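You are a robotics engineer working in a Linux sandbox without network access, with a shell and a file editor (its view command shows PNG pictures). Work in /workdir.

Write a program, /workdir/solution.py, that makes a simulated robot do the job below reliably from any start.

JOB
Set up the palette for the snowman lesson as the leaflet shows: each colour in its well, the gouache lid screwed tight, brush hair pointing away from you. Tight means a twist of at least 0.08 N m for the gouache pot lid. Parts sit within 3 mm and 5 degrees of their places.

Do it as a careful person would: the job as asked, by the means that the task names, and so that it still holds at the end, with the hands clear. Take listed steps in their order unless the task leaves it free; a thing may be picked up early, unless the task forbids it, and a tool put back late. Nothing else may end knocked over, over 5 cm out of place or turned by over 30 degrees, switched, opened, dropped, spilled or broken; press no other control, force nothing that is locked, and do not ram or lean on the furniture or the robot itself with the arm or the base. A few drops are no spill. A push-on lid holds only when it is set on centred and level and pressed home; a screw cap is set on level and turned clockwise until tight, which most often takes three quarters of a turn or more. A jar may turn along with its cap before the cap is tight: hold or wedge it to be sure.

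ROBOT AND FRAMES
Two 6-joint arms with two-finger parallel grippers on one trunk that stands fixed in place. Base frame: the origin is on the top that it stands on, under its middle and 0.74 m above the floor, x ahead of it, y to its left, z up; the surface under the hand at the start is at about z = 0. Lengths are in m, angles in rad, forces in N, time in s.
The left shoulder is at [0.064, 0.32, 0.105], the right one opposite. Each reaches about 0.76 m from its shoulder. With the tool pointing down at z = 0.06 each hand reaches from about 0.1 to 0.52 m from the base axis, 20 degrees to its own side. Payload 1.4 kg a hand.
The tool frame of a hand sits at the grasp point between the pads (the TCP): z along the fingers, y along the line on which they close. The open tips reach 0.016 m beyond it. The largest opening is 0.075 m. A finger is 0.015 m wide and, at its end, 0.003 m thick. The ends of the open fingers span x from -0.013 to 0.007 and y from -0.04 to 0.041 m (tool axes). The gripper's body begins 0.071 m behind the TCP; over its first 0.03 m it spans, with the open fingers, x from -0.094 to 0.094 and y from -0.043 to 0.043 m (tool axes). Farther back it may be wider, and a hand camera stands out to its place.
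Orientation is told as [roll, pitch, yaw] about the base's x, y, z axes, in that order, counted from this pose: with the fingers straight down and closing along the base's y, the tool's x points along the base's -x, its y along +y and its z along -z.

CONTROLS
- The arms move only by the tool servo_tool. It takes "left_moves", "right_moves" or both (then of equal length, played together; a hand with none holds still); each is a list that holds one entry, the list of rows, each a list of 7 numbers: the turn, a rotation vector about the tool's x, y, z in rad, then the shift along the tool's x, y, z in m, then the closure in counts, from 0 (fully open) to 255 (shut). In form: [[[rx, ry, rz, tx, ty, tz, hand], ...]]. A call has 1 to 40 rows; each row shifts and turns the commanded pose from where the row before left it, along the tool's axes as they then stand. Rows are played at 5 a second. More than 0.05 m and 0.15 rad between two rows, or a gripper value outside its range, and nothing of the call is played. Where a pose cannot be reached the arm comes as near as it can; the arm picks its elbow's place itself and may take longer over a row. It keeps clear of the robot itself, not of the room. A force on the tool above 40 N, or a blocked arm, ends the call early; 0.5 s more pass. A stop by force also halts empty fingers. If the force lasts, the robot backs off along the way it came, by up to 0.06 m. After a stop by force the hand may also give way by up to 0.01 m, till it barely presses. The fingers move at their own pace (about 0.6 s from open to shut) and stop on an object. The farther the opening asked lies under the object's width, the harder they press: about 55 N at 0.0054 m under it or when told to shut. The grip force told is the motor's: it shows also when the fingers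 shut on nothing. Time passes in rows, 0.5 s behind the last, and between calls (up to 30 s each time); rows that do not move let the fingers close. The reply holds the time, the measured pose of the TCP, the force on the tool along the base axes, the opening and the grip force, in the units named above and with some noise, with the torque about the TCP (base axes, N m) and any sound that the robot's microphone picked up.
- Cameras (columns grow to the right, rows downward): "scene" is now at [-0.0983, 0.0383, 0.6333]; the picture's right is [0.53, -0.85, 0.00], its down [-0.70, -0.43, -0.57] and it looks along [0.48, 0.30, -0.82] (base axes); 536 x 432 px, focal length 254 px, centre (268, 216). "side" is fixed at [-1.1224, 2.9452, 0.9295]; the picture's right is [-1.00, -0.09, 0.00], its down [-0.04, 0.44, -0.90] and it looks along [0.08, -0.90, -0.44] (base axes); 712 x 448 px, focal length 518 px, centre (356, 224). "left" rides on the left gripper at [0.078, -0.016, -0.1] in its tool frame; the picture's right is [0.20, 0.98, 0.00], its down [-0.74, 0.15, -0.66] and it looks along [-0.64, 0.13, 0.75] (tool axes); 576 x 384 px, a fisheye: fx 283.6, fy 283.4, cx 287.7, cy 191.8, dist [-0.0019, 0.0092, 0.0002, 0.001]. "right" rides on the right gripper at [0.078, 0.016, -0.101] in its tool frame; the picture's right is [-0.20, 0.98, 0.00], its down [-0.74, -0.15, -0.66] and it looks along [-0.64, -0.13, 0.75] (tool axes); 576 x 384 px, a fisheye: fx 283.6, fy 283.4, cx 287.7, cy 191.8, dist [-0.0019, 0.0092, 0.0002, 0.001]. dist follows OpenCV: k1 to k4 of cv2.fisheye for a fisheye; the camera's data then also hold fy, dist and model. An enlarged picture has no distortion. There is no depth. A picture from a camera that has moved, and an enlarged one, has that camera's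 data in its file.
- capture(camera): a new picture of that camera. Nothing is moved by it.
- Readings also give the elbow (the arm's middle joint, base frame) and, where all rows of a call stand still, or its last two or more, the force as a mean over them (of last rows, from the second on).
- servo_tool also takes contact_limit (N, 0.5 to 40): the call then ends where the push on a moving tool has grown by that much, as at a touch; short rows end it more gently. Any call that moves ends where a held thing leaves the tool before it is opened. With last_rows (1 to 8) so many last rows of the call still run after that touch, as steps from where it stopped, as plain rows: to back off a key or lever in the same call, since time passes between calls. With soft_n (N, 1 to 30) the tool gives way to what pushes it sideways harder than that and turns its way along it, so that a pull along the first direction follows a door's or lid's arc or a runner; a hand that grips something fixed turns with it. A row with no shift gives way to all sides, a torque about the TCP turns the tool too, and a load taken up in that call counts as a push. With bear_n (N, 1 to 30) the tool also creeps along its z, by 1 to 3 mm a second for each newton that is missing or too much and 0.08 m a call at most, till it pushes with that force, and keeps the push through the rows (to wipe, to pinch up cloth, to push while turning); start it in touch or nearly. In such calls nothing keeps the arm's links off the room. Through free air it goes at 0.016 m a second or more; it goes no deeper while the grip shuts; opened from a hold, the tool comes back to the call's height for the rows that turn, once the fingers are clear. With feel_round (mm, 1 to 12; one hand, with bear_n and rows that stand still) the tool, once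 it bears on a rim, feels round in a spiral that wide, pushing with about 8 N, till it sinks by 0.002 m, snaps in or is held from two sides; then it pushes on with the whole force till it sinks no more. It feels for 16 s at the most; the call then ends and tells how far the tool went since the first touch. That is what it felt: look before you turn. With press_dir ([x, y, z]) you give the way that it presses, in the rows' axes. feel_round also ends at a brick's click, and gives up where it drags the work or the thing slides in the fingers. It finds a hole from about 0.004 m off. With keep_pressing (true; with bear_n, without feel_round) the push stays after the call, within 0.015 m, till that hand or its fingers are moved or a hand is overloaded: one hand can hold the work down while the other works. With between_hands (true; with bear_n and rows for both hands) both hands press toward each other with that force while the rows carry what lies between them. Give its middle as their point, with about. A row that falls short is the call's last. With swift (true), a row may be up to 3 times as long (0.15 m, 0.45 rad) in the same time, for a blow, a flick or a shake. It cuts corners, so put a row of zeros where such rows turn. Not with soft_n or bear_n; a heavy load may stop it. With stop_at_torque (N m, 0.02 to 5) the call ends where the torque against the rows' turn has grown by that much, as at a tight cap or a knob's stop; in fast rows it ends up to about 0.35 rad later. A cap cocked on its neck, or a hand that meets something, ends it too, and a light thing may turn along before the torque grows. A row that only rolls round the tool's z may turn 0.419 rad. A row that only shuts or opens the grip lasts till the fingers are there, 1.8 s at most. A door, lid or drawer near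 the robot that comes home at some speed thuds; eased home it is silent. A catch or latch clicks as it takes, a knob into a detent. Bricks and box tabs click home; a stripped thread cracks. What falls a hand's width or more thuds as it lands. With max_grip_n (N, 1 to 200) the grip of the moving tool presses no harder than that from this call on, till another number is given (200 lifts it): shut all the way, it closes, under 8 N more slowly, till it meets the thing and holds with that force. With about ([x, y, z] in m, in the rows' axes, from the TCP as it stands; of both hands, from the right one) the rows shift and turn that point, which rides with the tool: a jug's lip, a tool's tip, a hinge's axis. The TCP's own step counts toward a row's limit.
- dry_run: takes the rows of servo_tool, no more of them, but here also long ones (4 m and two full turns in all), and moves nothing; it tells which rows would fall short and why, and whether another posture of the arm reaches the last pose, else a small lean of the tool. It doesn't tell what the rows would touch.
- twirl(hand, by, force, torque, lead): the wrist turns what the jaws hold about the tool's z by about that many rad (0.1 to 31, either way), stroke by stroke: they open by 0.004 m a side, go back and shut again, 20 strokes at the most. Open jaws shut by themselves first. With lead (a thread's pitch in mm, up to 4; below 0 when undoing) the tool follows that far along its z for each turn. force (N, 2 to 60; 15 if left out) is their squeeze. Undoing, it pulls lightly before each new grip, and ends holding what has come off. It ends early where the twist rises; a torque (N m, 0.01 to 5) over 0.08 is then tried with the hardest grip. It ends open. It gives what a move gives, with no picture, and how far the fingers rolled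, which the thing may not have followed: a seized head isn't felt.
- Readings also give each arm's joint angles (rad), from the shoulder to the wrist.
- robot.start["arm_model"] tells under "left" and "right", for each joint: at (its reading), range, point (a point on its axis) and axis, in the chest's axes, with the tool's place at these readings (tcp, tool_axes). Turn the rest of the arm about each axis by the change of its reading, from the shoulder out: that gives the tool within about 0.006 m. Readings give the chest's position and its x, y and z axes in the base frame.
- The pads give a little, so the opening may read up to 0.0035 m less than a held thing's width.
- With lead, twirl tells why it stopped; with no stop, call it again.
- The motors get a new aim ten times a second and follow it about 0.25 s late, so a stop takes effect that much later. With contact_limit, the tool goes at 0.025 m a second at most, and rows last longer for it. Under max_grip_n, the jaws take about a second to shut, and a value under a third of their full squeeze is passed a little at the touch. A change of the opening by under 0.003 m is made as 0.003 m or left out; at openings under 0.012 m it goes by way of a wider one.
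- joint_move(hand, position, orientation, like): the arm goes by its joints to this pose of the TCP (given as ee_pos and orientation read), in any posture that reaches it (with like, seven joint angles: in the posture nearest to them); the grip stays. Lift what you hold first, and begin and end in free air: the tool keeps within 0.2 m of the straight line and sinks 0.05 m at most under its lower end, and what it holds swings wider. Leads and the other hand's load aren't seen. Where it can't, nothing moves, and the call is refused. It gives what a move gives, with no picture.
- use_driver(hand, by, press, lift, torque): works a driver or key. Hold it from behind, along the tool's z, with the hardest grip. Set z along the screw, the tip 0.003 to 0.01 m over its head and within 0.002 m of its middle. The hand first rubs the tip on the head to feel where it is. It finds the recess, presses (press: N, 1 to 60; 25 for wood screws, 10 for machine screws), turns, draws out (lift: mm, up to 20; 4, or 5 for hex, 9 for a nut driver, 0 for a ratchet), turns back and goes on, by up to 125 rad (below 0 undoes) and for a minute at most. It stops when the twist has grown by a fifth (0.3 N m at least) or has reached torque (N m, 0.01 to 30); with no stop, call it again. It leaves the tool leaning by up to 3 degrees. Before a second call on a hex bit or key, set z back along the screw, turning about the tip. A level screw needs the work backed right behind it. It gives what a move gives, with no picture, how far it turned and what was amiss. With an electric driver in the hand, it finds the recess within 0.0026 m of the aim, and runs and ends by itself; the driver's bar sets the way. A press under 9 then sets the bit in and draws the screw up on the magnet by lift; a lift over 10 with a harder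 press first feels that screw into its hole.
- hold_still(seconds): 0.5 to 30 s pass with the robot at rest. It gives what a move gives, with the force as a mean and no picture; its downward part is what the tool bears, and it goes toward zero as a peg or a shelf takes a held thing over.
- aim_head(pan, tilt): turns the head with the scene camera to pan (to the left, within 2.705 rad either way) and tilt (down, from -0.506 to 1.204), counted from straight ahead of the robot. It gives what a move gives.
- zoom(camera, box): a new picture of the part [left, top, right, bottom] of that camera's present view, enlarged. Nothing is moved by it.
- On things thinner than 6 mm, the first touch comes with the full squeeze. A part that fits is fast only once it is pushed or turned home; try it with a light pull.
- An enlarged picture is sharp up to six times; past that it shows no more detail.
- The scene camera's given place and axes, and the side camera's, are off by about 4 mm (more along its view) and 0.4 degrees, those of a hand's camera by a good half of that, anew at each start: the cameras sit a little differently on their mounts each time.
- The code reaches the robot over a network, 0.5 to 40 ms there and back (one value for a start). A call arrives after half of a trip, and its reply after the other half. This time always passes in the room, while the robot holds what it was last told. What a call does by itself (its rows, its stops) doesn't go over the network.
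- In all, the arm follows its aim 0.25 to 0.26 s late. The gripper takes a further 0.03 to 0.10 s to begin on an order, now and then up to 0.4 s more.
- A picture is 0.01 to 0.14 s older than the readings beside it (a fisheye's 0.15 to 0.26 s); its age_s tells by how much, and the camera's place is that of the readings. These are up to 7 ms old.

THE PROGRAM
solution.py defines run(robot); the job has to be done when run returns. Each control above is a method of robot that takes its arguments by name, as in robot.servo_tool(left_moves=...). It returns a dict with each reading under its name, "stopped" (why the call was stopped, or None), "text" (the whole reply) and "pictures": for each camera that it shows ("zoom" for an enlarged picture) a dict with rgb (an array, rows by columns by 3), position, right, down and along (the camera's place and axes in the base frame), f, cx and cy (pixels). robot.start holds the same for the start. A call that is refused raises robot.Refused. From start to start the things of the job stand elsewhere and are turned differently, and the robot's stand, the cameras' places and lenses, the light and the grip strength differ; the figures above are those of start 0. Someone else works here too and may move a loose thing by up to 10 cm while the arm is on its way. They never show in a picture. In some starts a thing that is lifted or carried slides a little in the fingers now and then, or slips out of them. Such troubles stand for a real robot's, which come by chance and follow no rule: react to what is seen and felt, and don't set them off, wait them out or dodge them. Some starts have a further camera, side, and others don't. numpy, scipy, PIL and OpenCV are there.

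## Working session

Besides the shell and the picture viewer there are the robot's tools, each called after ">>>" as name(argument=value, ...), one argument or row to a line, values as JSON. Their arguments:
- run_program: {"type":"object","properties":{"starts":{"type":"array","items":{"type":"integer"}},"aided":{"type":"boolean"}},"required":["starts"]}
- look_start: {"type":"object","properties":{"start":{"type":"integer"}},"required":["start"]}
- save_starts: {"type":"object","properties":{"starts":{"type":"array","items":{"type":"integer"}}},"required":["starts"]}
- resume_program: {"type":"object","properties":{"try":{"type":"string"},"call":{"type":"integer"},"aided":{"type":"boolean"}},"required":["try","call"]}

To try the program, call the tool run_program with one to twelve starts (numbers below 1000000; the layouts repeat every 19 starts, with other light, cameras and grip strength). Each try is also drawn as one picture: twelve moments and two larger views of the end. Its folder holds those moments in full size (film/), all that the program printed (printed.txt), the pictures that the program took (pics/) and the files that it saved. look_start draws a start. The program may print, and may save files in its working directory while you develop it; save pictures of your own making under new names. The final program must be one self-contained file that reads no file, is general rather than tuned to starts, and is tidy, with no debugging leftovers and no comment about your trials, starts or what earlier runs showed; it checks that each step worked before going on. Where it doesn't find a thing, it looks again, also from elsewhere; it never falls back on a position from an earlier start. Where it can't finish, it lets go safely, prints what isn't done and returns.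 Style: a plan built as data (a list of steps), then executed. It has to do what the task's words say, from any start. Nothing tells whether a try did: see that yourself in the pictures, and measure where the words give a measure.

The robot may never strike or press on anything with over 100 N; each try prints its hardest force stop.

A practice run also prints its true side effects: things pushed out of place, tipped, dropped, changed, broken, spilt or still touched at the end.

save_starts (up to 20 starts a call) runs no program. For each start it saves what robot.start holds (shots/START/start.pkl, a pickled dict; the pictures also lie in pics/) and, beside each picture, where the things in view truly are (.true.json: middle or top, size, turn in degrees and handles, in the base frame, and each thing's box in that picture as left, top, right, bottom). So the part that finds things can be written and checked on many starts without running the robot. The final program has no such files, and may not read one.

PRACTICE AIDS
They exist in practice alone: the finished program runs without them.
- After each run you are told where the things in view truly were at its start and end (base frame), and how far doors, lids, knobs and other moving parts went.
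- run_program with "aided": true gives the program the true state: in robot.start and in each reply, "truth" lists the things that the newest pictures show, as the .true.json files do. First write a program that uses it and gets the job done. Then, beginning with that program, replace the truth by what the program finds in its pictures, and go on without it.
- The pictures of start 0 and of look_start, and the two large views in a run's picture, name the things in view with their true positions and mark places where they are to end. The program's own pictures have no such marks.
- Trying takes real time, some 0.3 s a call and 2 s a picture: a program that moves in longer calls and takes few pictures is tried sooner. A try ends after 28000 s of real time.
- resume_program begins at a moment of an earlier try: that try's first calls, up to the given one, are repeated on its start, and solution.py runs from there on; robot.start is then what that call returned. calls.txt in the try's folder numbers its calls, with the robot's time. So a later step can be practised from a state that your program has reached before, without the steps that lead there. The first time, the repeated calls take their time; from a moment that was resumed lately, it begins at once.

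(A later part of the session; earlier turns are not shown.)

```bash
cd /workdir && cat src/f_finding.py src/h_grasps.py
```

```text
# ------------------------------------------------------------ finding things

Sighting = namedtuple("Sighting", "kind frame score colour")
LEVEL, TIPPED, FALLEN = (0,), (0, 12 * DEG, 24 * DEG), (45 * DEG, 65 * DEG, 90 * DEG, np.pi)
LOOSE = [0.03, 0.03, 0.005, 0.15, 0.15, 0.3]
CLOSE_UP = (10, 7, 5, 3, 2, 2)
SURE, LIKELY = 0.78, 0.58
CLEAR, DOUBTFUL = 0.56, 0.42


def is_long(kind):
    return kind.half[0] > 0.05


def is_brush(kind):
    return kind is WASH_BRUSH or kind is ROUND_BRUSH


def stances(kind, tilts):
    """Rotations to try: level, or tipped by these angles over one of its edges."""
    step = min(10 * DEG, 0.009 / kind.half[0]) if kind.period else 30 * DEG
    turns = []
    for tilt in LEVEL if is_long(kind) else tilts:
        span = kind.period if tilt % np.pi == 0 else 2 * np.pi
        turns += [rot(yaw * Z) @ rot(tilt * X) for yaw in np.linspace(0, span, max(1, round(span / step)), False)]
    return turns


def resting(desk, kind, point, turn):
    """The pose with this rotation in which a thing would rest over this point."""
    corners = (CUBE * [*kind.half, kind.height / 2]) @ turn.T
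    lowest = corners[corners[:, 2] < corners[:, 2].min() + 1 * MM].mean(0)
    middle = np.r_[point[:2], desk.ground(point + lowest) - lowest[2]]
    if is_brush(kind) and desk.on_rests(point):
        middle[2] = BOARD_TOP + BRUSH_AXIS
    return pose(middle - turn[:, 2] * kind.height / 2, turn)


def aligned(kind, frame, like):
    """Of the poses in which the thing looks the same, the one nearest to another."""
    yaw = yaw_of(inv(frame) @ like)
    return frame @ turned((round(yaw / kind.period) * kind.period if kind.period else yaw) * Z)


def above(model, level):
    """A model without the edges that are sunk in a well."""
    def edges(eye):
        samples = model(eye)
        return samples[samples[:, 0, 2] > level]
    return edges


def merit(fit):
    """A fit's score, less for what was hidden and for an unlikely stance."""
    return fit.score * min(1, fit.seen + 0.4) - 0.05 * (tilt_of(fit.frame) > 35 * DEG)


def best_fit(fits, frame):
    return max(fits, key=merit, default=Fit(frame, 0.0, 0.0, None))


def pinpoint(view, model, guesses, radius, reaches=(5, 4, 3, 2, 2), spread=LOOSE):
    """The best fit near these guesses."""
    matches = scan(view, model, guesses, radius)[:5]
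    return best_fit([refine([view], model, frame, frame, spread, reaches) for _, frame in matches], guesses[0])


def locate(desk, view, kind, point, radius, reaches=(5, 4, 3, 2, 2), tilts=TIPPED):
    """The best fit near this point, in one of these stances."""
    return pinpoint(view, kind.edges, [resting(desk, kind, point, turn) for turn in stances(kind, tilts)], radius, reaches)


def close_fit(desk, view, kind, point, fit):
    """This fit of a close view, or a better one near the point in whatever stance."""
    for tilts in [TIPPED] + [FALLEN] * (not is_long(kind)):
        if fit.score < SURE:
            fit = best_fit([fit, locate(desk, view, kind, point, 0.025, CLOSE_UP, tilts)], None)
    return fit


def fit_in_place(view, thing, home):
    """The best fit of a thing that should sit at this pose, or be screwed down from it."""
    model, spread = above(thing.kind.edges, 1.5 * MM - thing.home[2, 3]), np.repeat([2 * MM, 2 * DEG], 3)
    guesses = [raised(home, -depth) for depth in np.arange(0, thing.sink + 1 * MM, 2.2 * MM)]
    return best_fit([refine([view], model, guess, guess, spread, (6, 4, 3, 2, 2)) for guess in guesses], home)


def is_home(thing, frame, home, leniency=1.0):
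    depth = np.clip(home[2, 3] - frame[2, 3], 0, thing.sink)
    shift, turn = gap(aligned(thing.kind, raised(frame, depth), home), home)
    return shift < leniency * 2.5 * MM and turn < leniency * 4 * DEG


def find_palette(view, guesses, radius):
    return pinpoint(view, palette_edges, guesses, radius, (8, 5, 4, 3, 2, 2), [0.03, 0.03, 0.008, 0.05, 0.05, 0.1])


def white_of(view, palette):
    """The palette's colour in this picture."""
    pixels = view.project(apply(palette, grid(np.linspace(-0.04, 0.04, 9), (0.056, 0.112, -0.122), (0,))))
    return np.percentile(sample(view.image, pixels[None])[0], 60, axis=0)


def colour_of(view, kind, frame):
    """The thing's colour, where it has no glare. From close by, a pan's white rim tells how deep in shade it lies."""
    def colours_at(points):
        return sample(view.image, view.project(apply(frame, points))[None])[0] / view.white

    eye, spots, light = apply(inv(frame), view.frame[:3, 3]), kind.swatch, 1.0
    if kind is PAN and unit(eye)[2] < 0.35:
        side = max(SIDES, key=lambda side: eye @ side)
        spots = 0.017 * side + SPOTS[:, :1] * np.cross(Z, side) + (0.014 + 0.3 * SPOTS[:, 1:2]) * Z
    elif kind is PAN and view.scale(frame[:3, 3]) > 2200:
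        light = np.clip(np.percentile(colours_at(PAN_RIM).mean(1), 70) / 1.1, 0.4, 1)
    colours = colours_at(spots)
    return np.median(colours[np.argsort(colours.min(1))[:len(colours) // 2]], 0) / light


def mismatch(thing, colour):
    """How unlike the thing's colour this one is, allowing for shade and glare; about 1 is the limit."""
    seen, known = colour + 0.1, thing.colour + 0.1
    shade, glare = np.log(seen.max() / known.max()), 1 - known / known.max()
    difference = seen / seen.max() - known / known.max()
    tint = difference @ np.linalg.solve(0.12 ** 2 * np.eye(3) + 0.4 ** 2 * np.outer(glare, glare), difference)
    return np.sqrt(tint + (shade / (0.8 if shade < 0 or thing.kind is not PAN else 0.4)) ** 2)


def right_way_round(view, thing, frame):
    """The dish's two ends differ only in their splashes."""
    ways = [frame, frame @ turned(np.pi * Z)] if thing.kind is DISH else [frame]
    return min(ways, key=lambda way: mismatch(thing, colour_of(view, thing.kind, way)))


def sweep(desk, views, thing, tilts):
    """All that looks like this kind of thing in these pictures."""
    kind = thing.kind
    turns, matches = stances(kind, tilts), []
    for view in views:
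        pitch = 0.13 * view.focal[0]
        cells = grid(*(np.arange(size % pitch / 2, size, pitch) for size in view.size))
        for point in view.on_level(cells, 0.02):
            if desk.covers(point, 0.05) and view.scale(point) > 600:
                guesses = [resting(desk, kind, point, turn) for turn in turns]
                matches += [(score, middle_of(kind, frame), view)
                            for score, frame in scan(view, kind.edges, guesses, 0.6 * pitch / view.scale(point), 3)[:40]
                            if score > 0.66]
    spots, sightings = [other.middle for other in desk.things if other.placed], []
    for _, point, view in sorted(matches, key=lambda match: -match[0]):
        in_rests = view.on_level(view.project(point), BOARD_TOP + BRUSH_AXIS)
        point = in_rests if is_brush(kind) and desk.on_rests(in_rests) else point
        if len(sightings) < (24 if kind is PAN else 8 + 8 * (tilts == FALLEN)) and desk.covers(point) and all(
                norm((point - spot)[:2]) > 0.02 for spot in spots):
            spots.append(point)
            fit = locate(desk, view, kind, point, 0.016, tilts=TIPPED if tilts == LEVEL else tilts)
            frame = right_way_round(view, thing, fit.frame)
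            sightings.append(Sighting(kind, frame, merit(fit), colour_of(view, kind, frame)))
    return sightings


def claim(desk, sightings):
    """Gives the loose things the sightings that suit them best; returns those that were clearly seen.

    A doubtful sighting counts only for a thing of which nothing is known."""
    loose = [thing for thing in desk.things if not thing.placed and all(arm.load is not thing for arm in desk.arms)]

    def quality(thing, sighting):
        if thing.kind is not sighting.kind or any(
                norm(middle_of(thing.kind, sighting.frame) - spot) < 0.015 for spot in thing.refuted):
            return 0.0
        value = sighting.score - mismatch(thing, sighting.colour) / 4
        return value if value > DOUBTFUL and mismatch(thing, sighting.colour) < 1.2 else 0.0

    kept, taken = [], [thing.middle for thing in desk.things if thing.placed]
    for sighting in sorted(sightings, key=lambda sighting: -max(quality(thing, sighting) for thing in desk.things)):
        middle = middle_of(sighting.kind, sighting.frame)
        if any(quality(thing, sighting) for thing in loose) and all(norm(middle - spot) > 0.025 for spot in taken):
            kept.append(sighting)
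            taken.append(middle)
    table = np.array([[quality(thing, sighting) for sighting in kept] for thing in loose]).reshape(len(loose), len(kept))
    clear = []
    for row, column in zip(*linear_sum_assignment(np.maximum(table - DOUBTFUL, 0), maximize=True)):
        thing, frame = loose[row], kept[column].frame
        if table[row, column] > CLEAR:
            clear.append(thing)
            if thing.frame is None or norm(thing.middle - middle_of(thing.kind, frame)) > 0.012:
                thing.frame = frame
        elif table[row, column] > DOUBTFUL and thing.frame is None:
            thing.hunch = frame
    return clear


# ------------------------------------------------------------- grasp planning

PAD = 0.008
CARRY = 0.055
STAGING_COST = 0.8
ROCKING = 20 * DEG
SKEWS = [turned(skew) for skew in DEG * grid((-24, -12, 0, 12, 24), (0,), (-36, -24, -12, 0, 12, 24, 36)) if skew.any()]
Access = namedtuple("Access", "cost frame tool opening askew")
Transfer = namedtuple("Transfer", "cost arm grip pick put home")


def grips_of(kind, shift=NOWHERE):
    """Tool poses in the thing's frame: each way to close on it, at each lean about that line."""
    count = {0: 12, np.pi / 2: 4}.get(kind.period, 2)
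    grips = []
    for yaw, lean in grid(np.arange(count) * 2 * np.pi / count, np.arange(-180, 180, 10) * DEG):
        turn = rot(yaw * Z) @ rot(-lean * Y) @ FINGERS_DOWN
        point = kind.pinch + 0.007 * (np.cos(lean) + abs(np.sin(lean)) - 1) * Z
        if abs(lean) > 45 * DEG:
            point = 0.5 * (kind.pinch + kind.height / 2 * Z) - 0.002 * turn[:, 2]
        grips.append(pose(point + rot(yaw * Z) @ shift - PAD * turn[:, 2], turn))
    return grips


def spare_shifts(kind):
    """By how much a grip may lie off its best place when there is no room for it there."""
    if not kind.period:
        return [3 * MM * Z]
    if is_long(kind):
        return [2.5 * MM * Z] + [2.5 * MM * Z + side * 0.02 * X for side in (1, -1)]
    return [shift * MM * X for shift in (-11, -6, 6, 11)]


def hover_of(tool, thing, frame):
    """The pose, back along the fingers, from which the hand looks at the thing."""
    level = max(CARRY + 0.007, apply(frame, thing.skin)[:, 2].max() + 0.012) + 0.016
    return tool @ pose(-np.clip((level - tool[2, 3]) / -tool[2, 2], 0.03, 0.065) * Z)


def lifted_of(tool, thing, frame):
    """The pose in which the thing is carried off, or brought in."""
    height = max(CARRY - apply(frame, thing.skin)[:, 2].min(), 0.03)
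    return pose(height * (Z - 0.6 * tool[:3, 2] * [1, 1, 0])) @ tool


def slant_cost(tool):
    slant = np.arccos(np.clip(-tool[2, 2], -1, 1))
    return 0.5 * slant + 2 * slant ** 2 if slant < 52 * DEG else np.inf


def alike(kind, frame):
    """The poses that do as well as this one for a square or a round thing."""
    count = {0: 12, np.pi / 2: 4}.get(kind.period, 1)
    return [frame @ turned(k * 2 * np.pi / count * Z) for k in range(count)]


def settled(desk, kind, frame):
    """The pose that a thing takes when it is let go in this one."""
    turn = rot(yaw_of(frame) * Z) if tilt_of(frame) < 30 * DEG else frame[:3, :3]
    return resting(desk, kind, middle_of(kind, frame), turn)


def access(arm, obstacles, thing, frame, grip, gaps, skew=None):
    """How well the arm gets at the thing in this pose with this grip, its pads one of these gaps off; or None.

    With a skew the pads come askew to the thing and straighten it as they close."""
    tool, width, cost = frame @ grip, thing.kind.width, 0.0
    if skew is not None:
        tool = tool @ pose(PAD * Z) @ skew @ pose(-PAD * Z)
        across = apply(inv(tool) @ frame, thing.skin)[:, 1]
        tool, width = tool @ pose((across.min() + across.max()) / 2 * Y), np.ptp(across)
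        cost = 0.4 + 2 * norm(rotvec(skew))
    cost += slant_cost(tool)
    if cost == np.inf or width + 2 * min(gaps) > WIDEST:
        return None
    hover, postures = hover_of(tool, thing, frame), []
    for step in (tool, between(tool, hover, 0.35), hover, lifted_of(tool, thing, frame)):
        postures.append(arm.solve(step))
        if postures[-1] is None:
            return None
    room, opening = max((min(side, *(room_at(arm, joints, width + 2 * side, obstacles) + 1 * MM
                                     for joints in postures[:2])), width + 2 * side) for side in gaps)
    if room < 2 * MM or min(room_at(arm, joints, opening, obstacles) for joints in postures[2:]) < 2 * MM:
        return None
    slack = np.abs(np.array(postures)[..., None] - arm.chain.limits).min()
    cost += 0.4 * max(0, 1 - slack / 0.25) + max(0, 1 - room / min(max(gaps), 5 * MM))
    cost += sum(shift < 0.015 and turn < 25 * DEG for shift, turn in (gap(tool, other) for other in thing.missed))
    return Access(cost, frame, tool, min(opening, WIDEST), skew is not None)


def cheapest(options):
    return min(filter(None, options), key=lambda option: option.cost, default=None)


class Planner:
    """Works out by which arm and grip, and by way of which resting place, a thing gets home."""
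    PICK_GAPS, PUT_GAPS = (3.5 * MM, 8 * MM), (2.5 * MM,)

    def __init__(self, desk, thing, ignored=()):
        self.desk, self.thing = desk, thing
        self.grips = grips_of(thing.kind)
        self.keys = list(itertools.product(desk.arms, range(len(self.grips))))
        self.obstacles = {arm: desk.obstacles(arm, thing, *ignored, other_arm=False) for arm in desk.arms}
        self.homes = alike(thing.kind, desk.palette @ thing.home)

    def accesses(self, keys, frames, gaps, skews=(None,)):
        """The best access, over these poses and skews, for each arm and grip."""
        found = {(arm, index): cheapest(access(arm, self.obstacles[arm], self.thing, frame, self.grips[index], gaps, skew)
                                        for frame in frames for skew in skews) for arm, index in keys}
        return {key: value for key, value in found.items() if value}

    def picks(self, cramped):
        """In a cramped place, grips that are askew or off the middle count as well."""
        kind = self.thing.kind
        picks = self.accesses(self.keys, [self.thing.frame], self.PICK_GAPS, [None] + SKEWS * (cramped and not is_long(kind)))
        for shift in spare_shifts(kind) * cramped:
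            first = len(self.grips)
            self.grips += grips_of(kind, shift)
            spare = self.accesses(itertools.product(self.desk.arms, range(first, len(self.grips))), [self.thing.frame],
                                  self.PICK_GAPS)
            picks.update({key: pick._replace(cost=pick.cost + 0.3 + 60 * norm(shift)) for key, pick in spare.items()})
        return picks

    def seats(self, keys):
        """A screw lid has to be held square to the wrist's axis, with room left for a stroke."""
        if self.thing.kind is not LID:
            return self.accesses(keys, self.homes, self.PUT_GAPS)
        seats = {}
        for arm, index in keys:
            grip = self.grips[index]
            homes = [home for home in self.homes if grip[2, 2] < -np.cos(6 * DEG)
                     and all(arm.solve(home @ grip @ turned(turn * Z)) is not None for turn in (1.5, 3.0))]
            seats.update(self.accesses([(arm, index)], homes, self.PUT_GAPS))
        return seats

    def join(self, picks, puts, home):
        return cheapest(Transfer(picks[key].cost + puts[key].cost * (2 if home else 0.3), key[0], self.grips[key[1]],
                                 picks[key], puts[key], home) for key in picks if key in puts)

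    def spots(self, turns):
        """Free, level resting poses, those first that both hands get at well."""
        desk, kind = self.desk, self.thing.kind
        obstacles = self.obstacles[desk.arms[0]]
        points = apply(desk.origin, grid(np.arange(-0.24, 0.15, 0.03), np.arange(-0.42, 0.43, 0.03), (0,)))
        reaches = np.array([norm((points - arm.chain.base)[:, :2], axis=1) for arm in desk.arms])
        for point in points[np.argsort(np.abs(reaches - 0.33).max(0))]:
            frames = []
            for turn in turns if all(norm((point - spot)[:2]) > 0.06 for spot in desk.blocked) else ():
                frame = resting(desk, kind, point, turn)
                skin = apply(frame, self.thing.skin)
                grounds = {desk.ground(spot) for spot in skin + 0.008 * unit(skin - middle_of(kind, frame))}
                if len(grounds) > 1 or PALETTE_TOP in grounds or obstacles.distances(skin)[2:].min() < 0.02:
                    continue
                frames.append(frame)
            if frames:
                yield frames

    def staged(self, picks, tilt):
        """The best first transfer of those that set the thing down at this tilt for a second one."""
        kind, best = self.thing.kind, None
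        yaws = np.arange(0, 2 * np.pi if tilt or is_long(kind) else kind.period, 30 * DEG)
        turns = [rot(yaw * Z) @ rot(tilt * X) for yaw in (yaws if len(yaws) else [0])]
        costs = {key: pick.cost + 0.3 * min(slant_cost(frame @ self.grips[key[1]]) for frame in alike(kind, turned(tilt * X)))
                 for key, pick in picks.items()}
        picks = {key: picks[key] for key in sorted(costs, key=costs.get)[:14] if costs[key] < np.inf}
        seats = dict(sorted(self.seats(self.keys).items(), key=lambda item: item[1].cost)[:16])
        for number, frames in enumerate(self.spots(turns) if picks else ()):
            for frame in frames:
                first = self.join(picks, self.accesses(picks, alike(kind, frame), self.PUT_GAPS), False)
                second = first and self.onward(settled(self.desk, kind, frame), seats)
                if second:
                    best = cheapest([best, first._replace(cost=first.cost + second.cost + STAGING_COST + 3 * tilt)])
            if number > 30 or best and number > 1:
                break
        return best

    def onward(self, frame, seats):
        """How the thing would go on from a resting pose: home, or else on to its feet."""
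        if tilt_of(frame) < 5 * DEG:
            return self.join(self.accesses(seats, [frame], self.PICK_GAPS), seats, True)
        picks = self.accesses(self.keys, [frame], self.PICK_GAPS)
        upright = [resting(self.desk, self.thing.kind, frame[:3, 3], rot(yaw * Z) @ rot(ROCKING * X))
                   for yaw in np.arange(0, 360, 60) * DEG]
        return self.join(picks, self.accesses(picks, [each for pose_ in upright for each in alike(self.thing.kind, pose_)],
                                              self.PUT_GAPS), False)

    def renewed(self, transfer):
        """The same transfer for the thing's newest pose, if it is still about as good."""
        for skews in ([None], SKEWS):
            pick = cheapest(access(transfer.arm, self.obstacles[transfer.arm], self.thing, self.thing.frame,
                                   transfer.grip, self.PICK_GAPS, skew) for skew in skews)
            if pick and pick.cost < transfer.pick.cost + 0.5:
                return transfer._replace(pick=pick)
        return None

    def best_of(self, picks, homeward):
        direct = self.join(picks, self.seats(picks), True) if homeward else None
        if not picks or direct and direct.cost < cheapest(picks.values()).cost + STAGING_COST + 0.6:
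            return direct
        return cheapest([direct, self.staged(picks, 0)])

    def next_transfer(self, homeward, holder=None):
        """The best next transfer; with a holder, one that goes on from its present grip."""
        if holder is None:
            picks = self.picks(False)
        else:
            self.grips.append(inv(holder.hold))
            picks = {(holder, len(self.grips) - 1): Access(0.0, self.thing.frame, holder.tool, holder.opening, False)}
        best = self.best_of(picks, homeward)
        if holder is None and (best is None or best.pick.cost > 1.5):
            picks = self.picks(True)
            best = cheapest([best, self.best_of(picks, homeward)])
        if is_long(self.thing.kind):
            return best
        return best or self.staged(picks, ROCKING) or self.staged(picks, np.pi / 2)


def lying_on(desk, thing):
    """The loose things that lean on this one."""
    lifted = apply(raised(thing.frame, 0.012), grid(*(np.linspace(-half, half, 5) for half in thing.kind.half),
                                                    (0, thing.kind.height)))
    return [other for other in desk.lying(thing) if not other.placed and other.middle[2] > thing.middle[2] + 4 * MM
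            and tilt_of(other.frame) > 30 * DEG and Obstacles(other.solids()).clearance(lifted) < 1 * MM]


def hindrance(desk, thing):
    """A loose neighbour without which a hand would get at the thing, or None."""
    near = [other for other in desk.lying(thing) if not other.placed and norm(other.middle - thing.middle) < 0.13]
    near.sort(key=lambda other: norm(other.middle - thing.middle))
    for others in [[other] for other in near[:4]] + [near[:3]] * (len(near) > 1):
        if Planner(desk, thing, others).picks(False):
            return next((other for other in others if Planner(desk, other).picks(True)), None)
    return None
```

```bash
cd /workdir && sed -n 1,320p src/i_job.py
```

```text
# -------------------------------------------------------------------- the job

def parts():
    """The leaflet: each part with its colour, in percent of the palette's white, and its place."""
    colours = {"leaf green": (34, 72, 17), "lemon": (110, 102, 10), "orange": (110, 54, 14), "ochre": (89, 71, 32),
               "turquoise": (19, 72, 75), "cobalt": (21, 36, 90), "violet": (48, 24, 74), "grey": (59, 62, 66),
               "sienna": (48, 28, 19), "red": (99, 19, 17), "rose": (108, 51, 78), "black": (23, 22, 22)}
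    floor = -WELL_DEPTH
    return [Thing(name + " pan", PAN, colour, (*well, floor)) for (name, colour), well in zip(colours.items(), PAN_WELLS)] + [
        Thing("mixing dish", DISH, (37, 48, 74), (*DISH_WELL, floor), -np.pi / 2),
        Thing("gouache pot", POT, (115, 118, 120), (*POT_WELL, floor)),
        Thing("dipper", DIPPER, (32, 33, 34), (*DIPPER_WELL, floor)),
        Thing("lid", LID, (33, 34, 36), (*POT_WELL, floor + 0.04), entry=0.006, sink=0.0045),
        Thing("wash brush", WASH_BRUSH, (22, 51, 51), (0, 0.171, 0.0155), entry=POST_TOP - 0.0155),
        Thing("round brush", ROUND_BRUSH, (61, 19, 18), (0, 0.130, 0.014), entry=POST_TOP - 0.014)]


GRIP_FORCE, TOUCH_FORCE = 20, 8
LID_TORQUE, THREAD_PITCH, STROKE = 0.15, 0.003, 3.8
ATTEMPTS = 10
BRUSH_PLAY = np.r_[MM * np.array([3, 0.5, 1.5]), DEG * np.array([2, 2, 0.7])]
SEARCH = MM * np.array([[0, 0, 0], [0, 0, 0], [1, 0, 0], [-1, 0, 0], [0, 1, 0], [0, -1, 0]])
PARKED = [(heading, 0.24, 0.16, 0.2) for heading in (1.3, 0.9, 0.5, 0.2, 0.0)]
SWUNG_BACK, SWUNG_IN = [(2.3, 0.45, 0.17, 0.55)], [(-0.5, 0.42, 0.17, 0.5)]
SURVEY_POSTURES = [(SWUNG_BACK, SWUNG_BACK), (SWUNG_IN, SWUNG_BACK), (SWUNG_BACK, SWUNG_IN)]
SCOUTING = grid(np.arange(-1.6, 2.1, 0.6), (0.2,)).tolist() + grid(np.arange(1.4, -1.1, -0.4), (0.37,)).tolist()
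SURVEY_TILES = grid((-0.23, 0.05), (-0.4, -0.19, 0.02, 0.23, 0.44), (0,))


class Job:
    def __init__(self, robot):
        self.robot = robot
        self.arms = [Arm(robot, side) for side in ("left", "right")]
        self.things = {thing.name: thing for thing in parts()}
        self.desk = self.head = self.head_error = self.white = None
        self.palette_doubted = self.lid_tight = False

    # ---- moving about

    def travel(self, arm, tool):
        goal = arm.solve(tool, 0.005)
        path = None if goal is None else way_to(self.desk, arm, goal)
        if path is None:
            raise Trouble("the %s arm has no free way" % arm.side)
        reason = arm.follow(path)
        if reason:
            raise Trouble("the %s arm was stopped on its way: %s" % (arm.side, reason))

    def has_room(self, arm, tool):
        joints = arm.solve(tool)
        return joints is not None and room_at(arm, joints, WIDEST, self.desk.obstacles(arm)) > 0.015

    def take_posture(self, arm, postures):
        """Takes the first of these postures for which there is room."""
        for posture in postures:
            tool = polar(arm, *posture)
            if gap(arm.tool, tool)[0] < 0.03:
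                return
            if self.has_room(arm, tool):
                return self.travel(arm, tool)

    def back_off(self, arm):
        """Gets a hand out from between things; it keeps only what it has a known hold on."""
        if arm.load is not None and arm.opening < arm.load.kind.width - 6 * MM:
            arm.load.frame, arm.load = None, None
        if arm.load is None and arm.closure == 255:
            arm.open_to(arm.opening + 6 * MM)
            arm.play(arm.still(1))
        tool = arm.tool
        way = Z if arm.load else -tool[:3, 2]
        for height in (0.1, 0.085, 0.07):
            path = arm.straight(pose((height - tool[2, 3]) / max(way[2], 0.6) * way) @ tool)
            if tool[2, 3] < height - 0.01 and path is not None:
                arm.follow(path, 0.4)
                return

    def employ(self, arm):
        for other in self.arms:
            if other is not arm:
                self.take_posture(other, PARKED)
        if len(arm.sightings) < 3:
            self.calibrate(arm)

    # ---- the head's camera

    def orient(self):
        """Finds the palette and turns the head to it."""
        view = View(self.robot.start["pictures"]["scene"])
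        for pan in (None, 0.5, -0.5, 0.0):
            if pan is not None:
                self.robot.aim_head(pan=pan, tilt=0.95)
                view = View(self.robot.capture(camera="scene")["pictures"]["scene"])
            fit = best_fit([find_palette(view, [pose(point, rot(yaw * Z)) for yaw in np.arange(-9, 10, 3) * DEG], 0.07)
                            for point in grid((0.27, 0.4), np.arange(-0.5, 0.51, 0.125), (PALETTE_TOP,))], np.eye(4))
            if fit.score > 0.7:
                break
        else:
            raise Trouble("the palette is not to be seen")
        palette = pose(view.on_level(view.project(fit.frame[:3, 3]), PALETTE_TOP), rot(yaw_of(fit.frame) * Z))
        self.desk = Desk(palette, list(self.things.values()), self.arms)
        sight = apply(palette, (-0.08, 0.05, 0)) - view.frame[:3, 3] * [1, 0, 1]
        self.robot.aim_head(pan=float(np.arctan2(sight[1], sight[0])), tilt=float(np.arctan2(-sight[2], norm(sight[:2]))))
        self.head = View(self.robot.capture(camera="scene")["pictures"]["scene"])
        return True

    def head_view(self, point, radius):
        box = self.head.box(point, radius, self.head.size[0] / self.head.size[1])
        view = View(self.robot.zoom(camera="scene", box=box)["pictures"]["zoom"])
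        if self.head_error is not None:
            view.frame = self.head_error @ view.frame
        view.white = self.white
        self.desk.hide_robot(view)
        return view

    def check_palette(self):
        """The first time this ties the head's camera to the palette; later it follows a palette that has moved."""
        desk = self.desk
        view = self.head_view(desk.palette[:3, 3], 0.24)
        guesses = [desk.palette @ turned(yaw * Z) for yaw in np.arange(-10, 11, 2) * DEG]
        fit = find_palette(view.without(desk.hulls(view)), guesses, 0.1)
        if fit.score < 0.6:
            raise Trouble("the palette is not to be seen")
        if self.head_error is None:
            self.head_error, self.white = desk.palette @ inv(fit.frame), white_of(view, fit.frame)
            return
        seen = pose(view.on_level(view.project(fit.frame[:3, 3]), PALETTE_TOP), rot(yaw_of(fit.frame) * Z))
        shift, turn = gap(seen, desk.palette)
        if shift > 2 * MM or turn > 0.6 * DEG:
            for thing in desk.things:
                if thing.placed:
                    thing.frame = seen @ inv(desk.palette) @ thing.frame
            desk.palette = seen

    def sweep_for(self, views, tilts, wanted):
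        samples = {id(thing.kind): thing for thing in wanted if tilts == LEVEL or not is_long(thing.kind)}
        return [sighting for thing in samples.values() for sighting in sweep(self.desk, views, thing, tilts)]

    def survey(self, wanted):
        """Looks over the desk with the head's camera, the arms out of its way, till these things are clearly seen."""
        rounds, sightings, unseen = [], [], wanted
        for postures in SURVEY_POSTURES:
            if unseen:
                for arm, posture in sorted(zip(self.arms, postures), key=lambda pair: pair[1] is SWUNG_IN):
                    self.take_posture(arm, posture + PARKED)
                self.check_palette()
                rounds.append([self.head_view(point, 0.19) for point in apply(self.desk.origin, SURVEY_TILES)])
                sightings += self.sweep_for(rounds[-1], LEVEL, unseen)
                unseen = set(wanted) - set(claim(self.desk, sightings))
        for views in rounds:
            sightings += self.sweep_for(views, FALLEN, [thing for thing in unseen if thing.frame is None])
            claim(self.desk, sightings)

    def look_round(self):
        self.survey(self.desk.things)
        return True

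    def find(self, thing):
        """Looks for a thing with the head's camera, and then from close by with the hands'."""
        thing.hunch = None
        self.survey([thing])
        for arm, (heading, radius) in itertools.product(self.arms, SCOUTING):
            if thing.frame is None and len(thing.refuted) < 2:
                thing.frame = thing.hunch
            if thing.frame is not None:
                return
            tool = polar(arm, heading, radius, 0.16, 0.25)
            if self.desk.covers(tool[:3, 3], 0.05) and self.has_room(arm, tool):
                self.employ(arm)
                self.travel(arm, tool)
                view = arm.look()
                claim(self.desk, self.sweep_for([view.without(self.desk.hulls(view))], LEVEL + FALLEN, [thing]))
        thing.frame = thing.hunch if thing.frame is None else thing.frame
        if thing.frame is None:
            thing.refuted.clear()
            raise Trouble("the %s is nowhere to be seen" % thing.name)

    # ---- the hands' cameras

    def calibrate(self, arm):
        """Learns the errors of an arm's readings from views of its fingers and of the palette."""
        arm.open_to(WIDEST)
        fingers_found = False
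        for spin, height, lean, aside in ((0, 0.14, 0.15, 0), (0.7, 0.11, 0.0, 0.06), (-0.7, 0.12, 0.35, -0.06),
                                          (0.3, 0.13, 0.3, 0), (-0.3, 0.13, 0.1, 0)):
            sight = (apply(self.desk.palette, (-0.02, aside, 0)) - arm.chain.base) * [1, 1, 0]
            far = np.clip((norm(sight) - 0.4) / 0.2, 0, 1)
            turn = rot((np.arctan2(sight[1], sight[0]) + spin * (1 - 0.4 * far)) * Z)
            offset = sight - 0.06 * turn @ X
            offset *= np.clip(norm(offset), 0.22, 0.4) / norm(offset)
            self.travel(arm, pose(arm.chain.base + offset + height * Z, turn @ rot(-(lean + 0.2 * far) * Y) @ FINGERS_DOWN))
            fingers_found = fingers_found or arm.find_fingers()
            if fingers_found:
                view = arm.look()
                fit = self.palette_in([view], arm, True)
                if fit.score > 0.6:
                    arm.white = white_of(view, fit.frame) if arm.white is None else arm.white
                    arm.learn(inv(arm.tool) @ fit.frame, fit.covariance, self.desk.palette)
            if len(arm.sightings) >= 3:
                return
        raise Trouble("the %s hand's camera does not make out its fingers and the palette" % arm.side)

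    def palette_in(self, views, arm, afar=False, guess=None):
        """Fits the palette in pictures from this hand, the widest first."""
        desk = self.desk
        views = [view.without(desk.hulls(view)) for view in views]
        guess = desk.palette if guess is None else guess
        if afar:
            guesses = [guess @ turned(yaw * Z) for yaw in np.arange(-9, 10, 1.5) * DEG]
            if not arm.sightings:
                guesses = [arm.tool @ inv(tool) @ guess for tool in arm.possible_tools()]
            guess = find_palette(views[0], guesses, 0.03).frame
        spread = np.repeat([3 * MM, 1 * DEG], 3) * (3 if afar else 1)
        fit = refine(views[:1], palette_edges, guess, guess, spread, (8, 5, 3))
        return refine(views, palette_edges, fit.frame, guess, spread, (5, 3, 2, 2))

    def examine(self, arm, thing):
        """Takes a close look at a loose thing and its neighbours."""
        desk, kind, before = self.desk, thing.kind, thing.frame
        view = arm.look(thing.middle, 0.065 + kind.half[0])
        clear = view.without(desk.hulls(view, thing))
        guesses = [raised(before, height) @ turned(yaw * Z) for yaw in np.arange(-6, 7, 3) * DEG for height in (-0.004, 0.004)]
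        fit = pinpoint(clear, kind.edges, guesses, 0.025, CLOSE_UP)
        fit = close_fit(desk, clear, kind, thing.middle, fit)
        middle, colour = middle_of(kind, fit.frame), colour_of(view, kind, fit.frame)
        likelier = [other for other in desk.things if other.kind is kind and not other.placed
                    and mismatch(other, colour) < mismatch(thing, colour) - 0.5]
        if fit.score < 0.5 or fit.seen < 0.3 or likelier or any(
                norm(other.middle - middle) < 0.012 for other in desk.lying(thing)):
            thing.refuted.append(thing.middle)
            thing.frame = None
            raise Trouble("the %s is not where it was seen" % thing.name)
        thing.frame = aligned(kind, fit.frame, before)
        shift = thing.middle - middle_of(kind, before)
        for other in desk.lying(thing):
            if not other.placed and norm(other.middle - thing.middle) < 0.085:
                fit = pinpoint(view, other.kind.edges, [pose(share * shift) @ other.frame for share in (0, 1)], 0.012, CLOSE_UP)
                if fit.score > LIKELY and fit.seen > 0.5:
                    other.frame = fit.frame

    def inspect_load(self, arm):
        """Measures how the thing sits in the fingers; gives the picture."""
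        thing = arm.load
        kind, guess = thing.kind, arm.tool @ arm.hold
        view = arm.look(middle_of(kind, guess), 0.045 + 0.8 * kind.half[0])
        play = BRUSH_PLAY if is_brush(kind) else np.repeat([3 * MM, 5 * DEG], 3)
        fit = refine([view], kind.edges, guess, guess, play, (12, 8, 5, 3, 2, 2))
        if fit.score < SURE:
            pad = arm.tool @ pose(PAD * Z)
            guesses = [pad @ turned(pitch * Y) @ inv(pad) @ guess for pitch in np.arange(-30, 31, 5) * DEG]
            fit = best_fit([fit, pinpoint(view, kind.edges, guesses, 0.015, CLOSE_UP, play)], None)
        if fit.score < 0.45:
            raise Trouble("the %s is not to be seen in the fingers" % thing.name)
        thing.frame = aligned(kind, fit.frame, guess)
        arm.hold = inv(arm.tool) @ thing.frame
        return view

    # ---- picking and putting

    def approach(self, thing, homeward):
        """Brings a hand over the thing; gives the transfer that holds up to a close look."""
        transfer = Planner(self.desk, thing).next_transfer(homeward)
        for _ in range(3):
            if transfer is None:
                break
            arm = transfer.arm
            self.employ(arm)
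            arm.open_to(WIDEST)
            thing.missed.append(transfer.pick.tool)
            self.travel(arm, hover_of(transfer.pick.tool, thing, thing.frame))
            thing.missed.pop()
            if gap(thing.frame, self.desk.palette @ thing.home)[0] < 0.015 and self.confirm(arm, thing):
                break
            self.examine(arm, thing)
            planner = Planner(self.desk, thing)
            transfer = planner.renewed(transfer) or planner.next_transfer(homeward)
            if transfer and transfer.arm is arm:
                shift, turn = gap(arm.tool, hover_of(transfer.pick.tool, thing, thing.frame))
                if shift < 0.02 and turn < 25 * DEG:
                    return transfer
        return None

    def pick(self, thing, transfer):
        arm, tool = transfer.arm, transfer.pick.tool
        thing.missed.append(tool)
        self.grasp(arm, thing, tool, transfer.pick.opening)
        arm.load, arm.hold, arm.mishaps = thing, inv(transfer.grip), 0
        arm.slide(raised(arm.tool, 0.01), lifted_of(tool, thing, thing.frame))
        self.check_grip(arm)
        thing.missed.pop()

    def grasp(self, arm, thing, tool, opening):
        hover = hover_of(tool, thing, thing.frame)
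        arm.open_to(opening)
        arm.slide(hover)
        arm.slide(between(tool, hover, 0.5), speed=0.4)
        arm.slide(tool, speed=0.12, contact_limit=TOUCH_FORCE)
        if gap(arm.tool, tool)[0] > 3.5 * MM:
            raise Trouble("the fingers met something on the way to the %s" % thing.name)
        arm.open_to(0)
        arm.play(arm.still(2), max_grip_n=GRIP_FORCE)
        if not -5 * MM < arm.opening - thing.kind.width < 0.3 * thing.kind.width:
            raise Trouble("the fingers did not close on the %s" % thing.name)

    def check_grip(self, arm):
        if arm.opening < arm.load.kind.width - 6 * MM:
            raise Trouble("the %s has slipped out of the fingers" % arm.load.name)

    def release(self, arm):
        """Opens a little and draws the fingers back."""
        thing, tool = arm.load, arm.tool
        thing.frame = tool @ arm.hold
        arm.open_to(max(arm.opening, thing.kind.width) + 2 * Planner.PUT_GAPS[0])
        arm.play(arm.still(1))
        arm.load = None
        hover = hover_of(tool, thing, thing.frame)
        arm.slide(between(tool, hover, 0.45), speed=0.4)
        arm.open_to(WIDEST)
        arm.slide(hover)

    def carry(self, arm, frame):
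```

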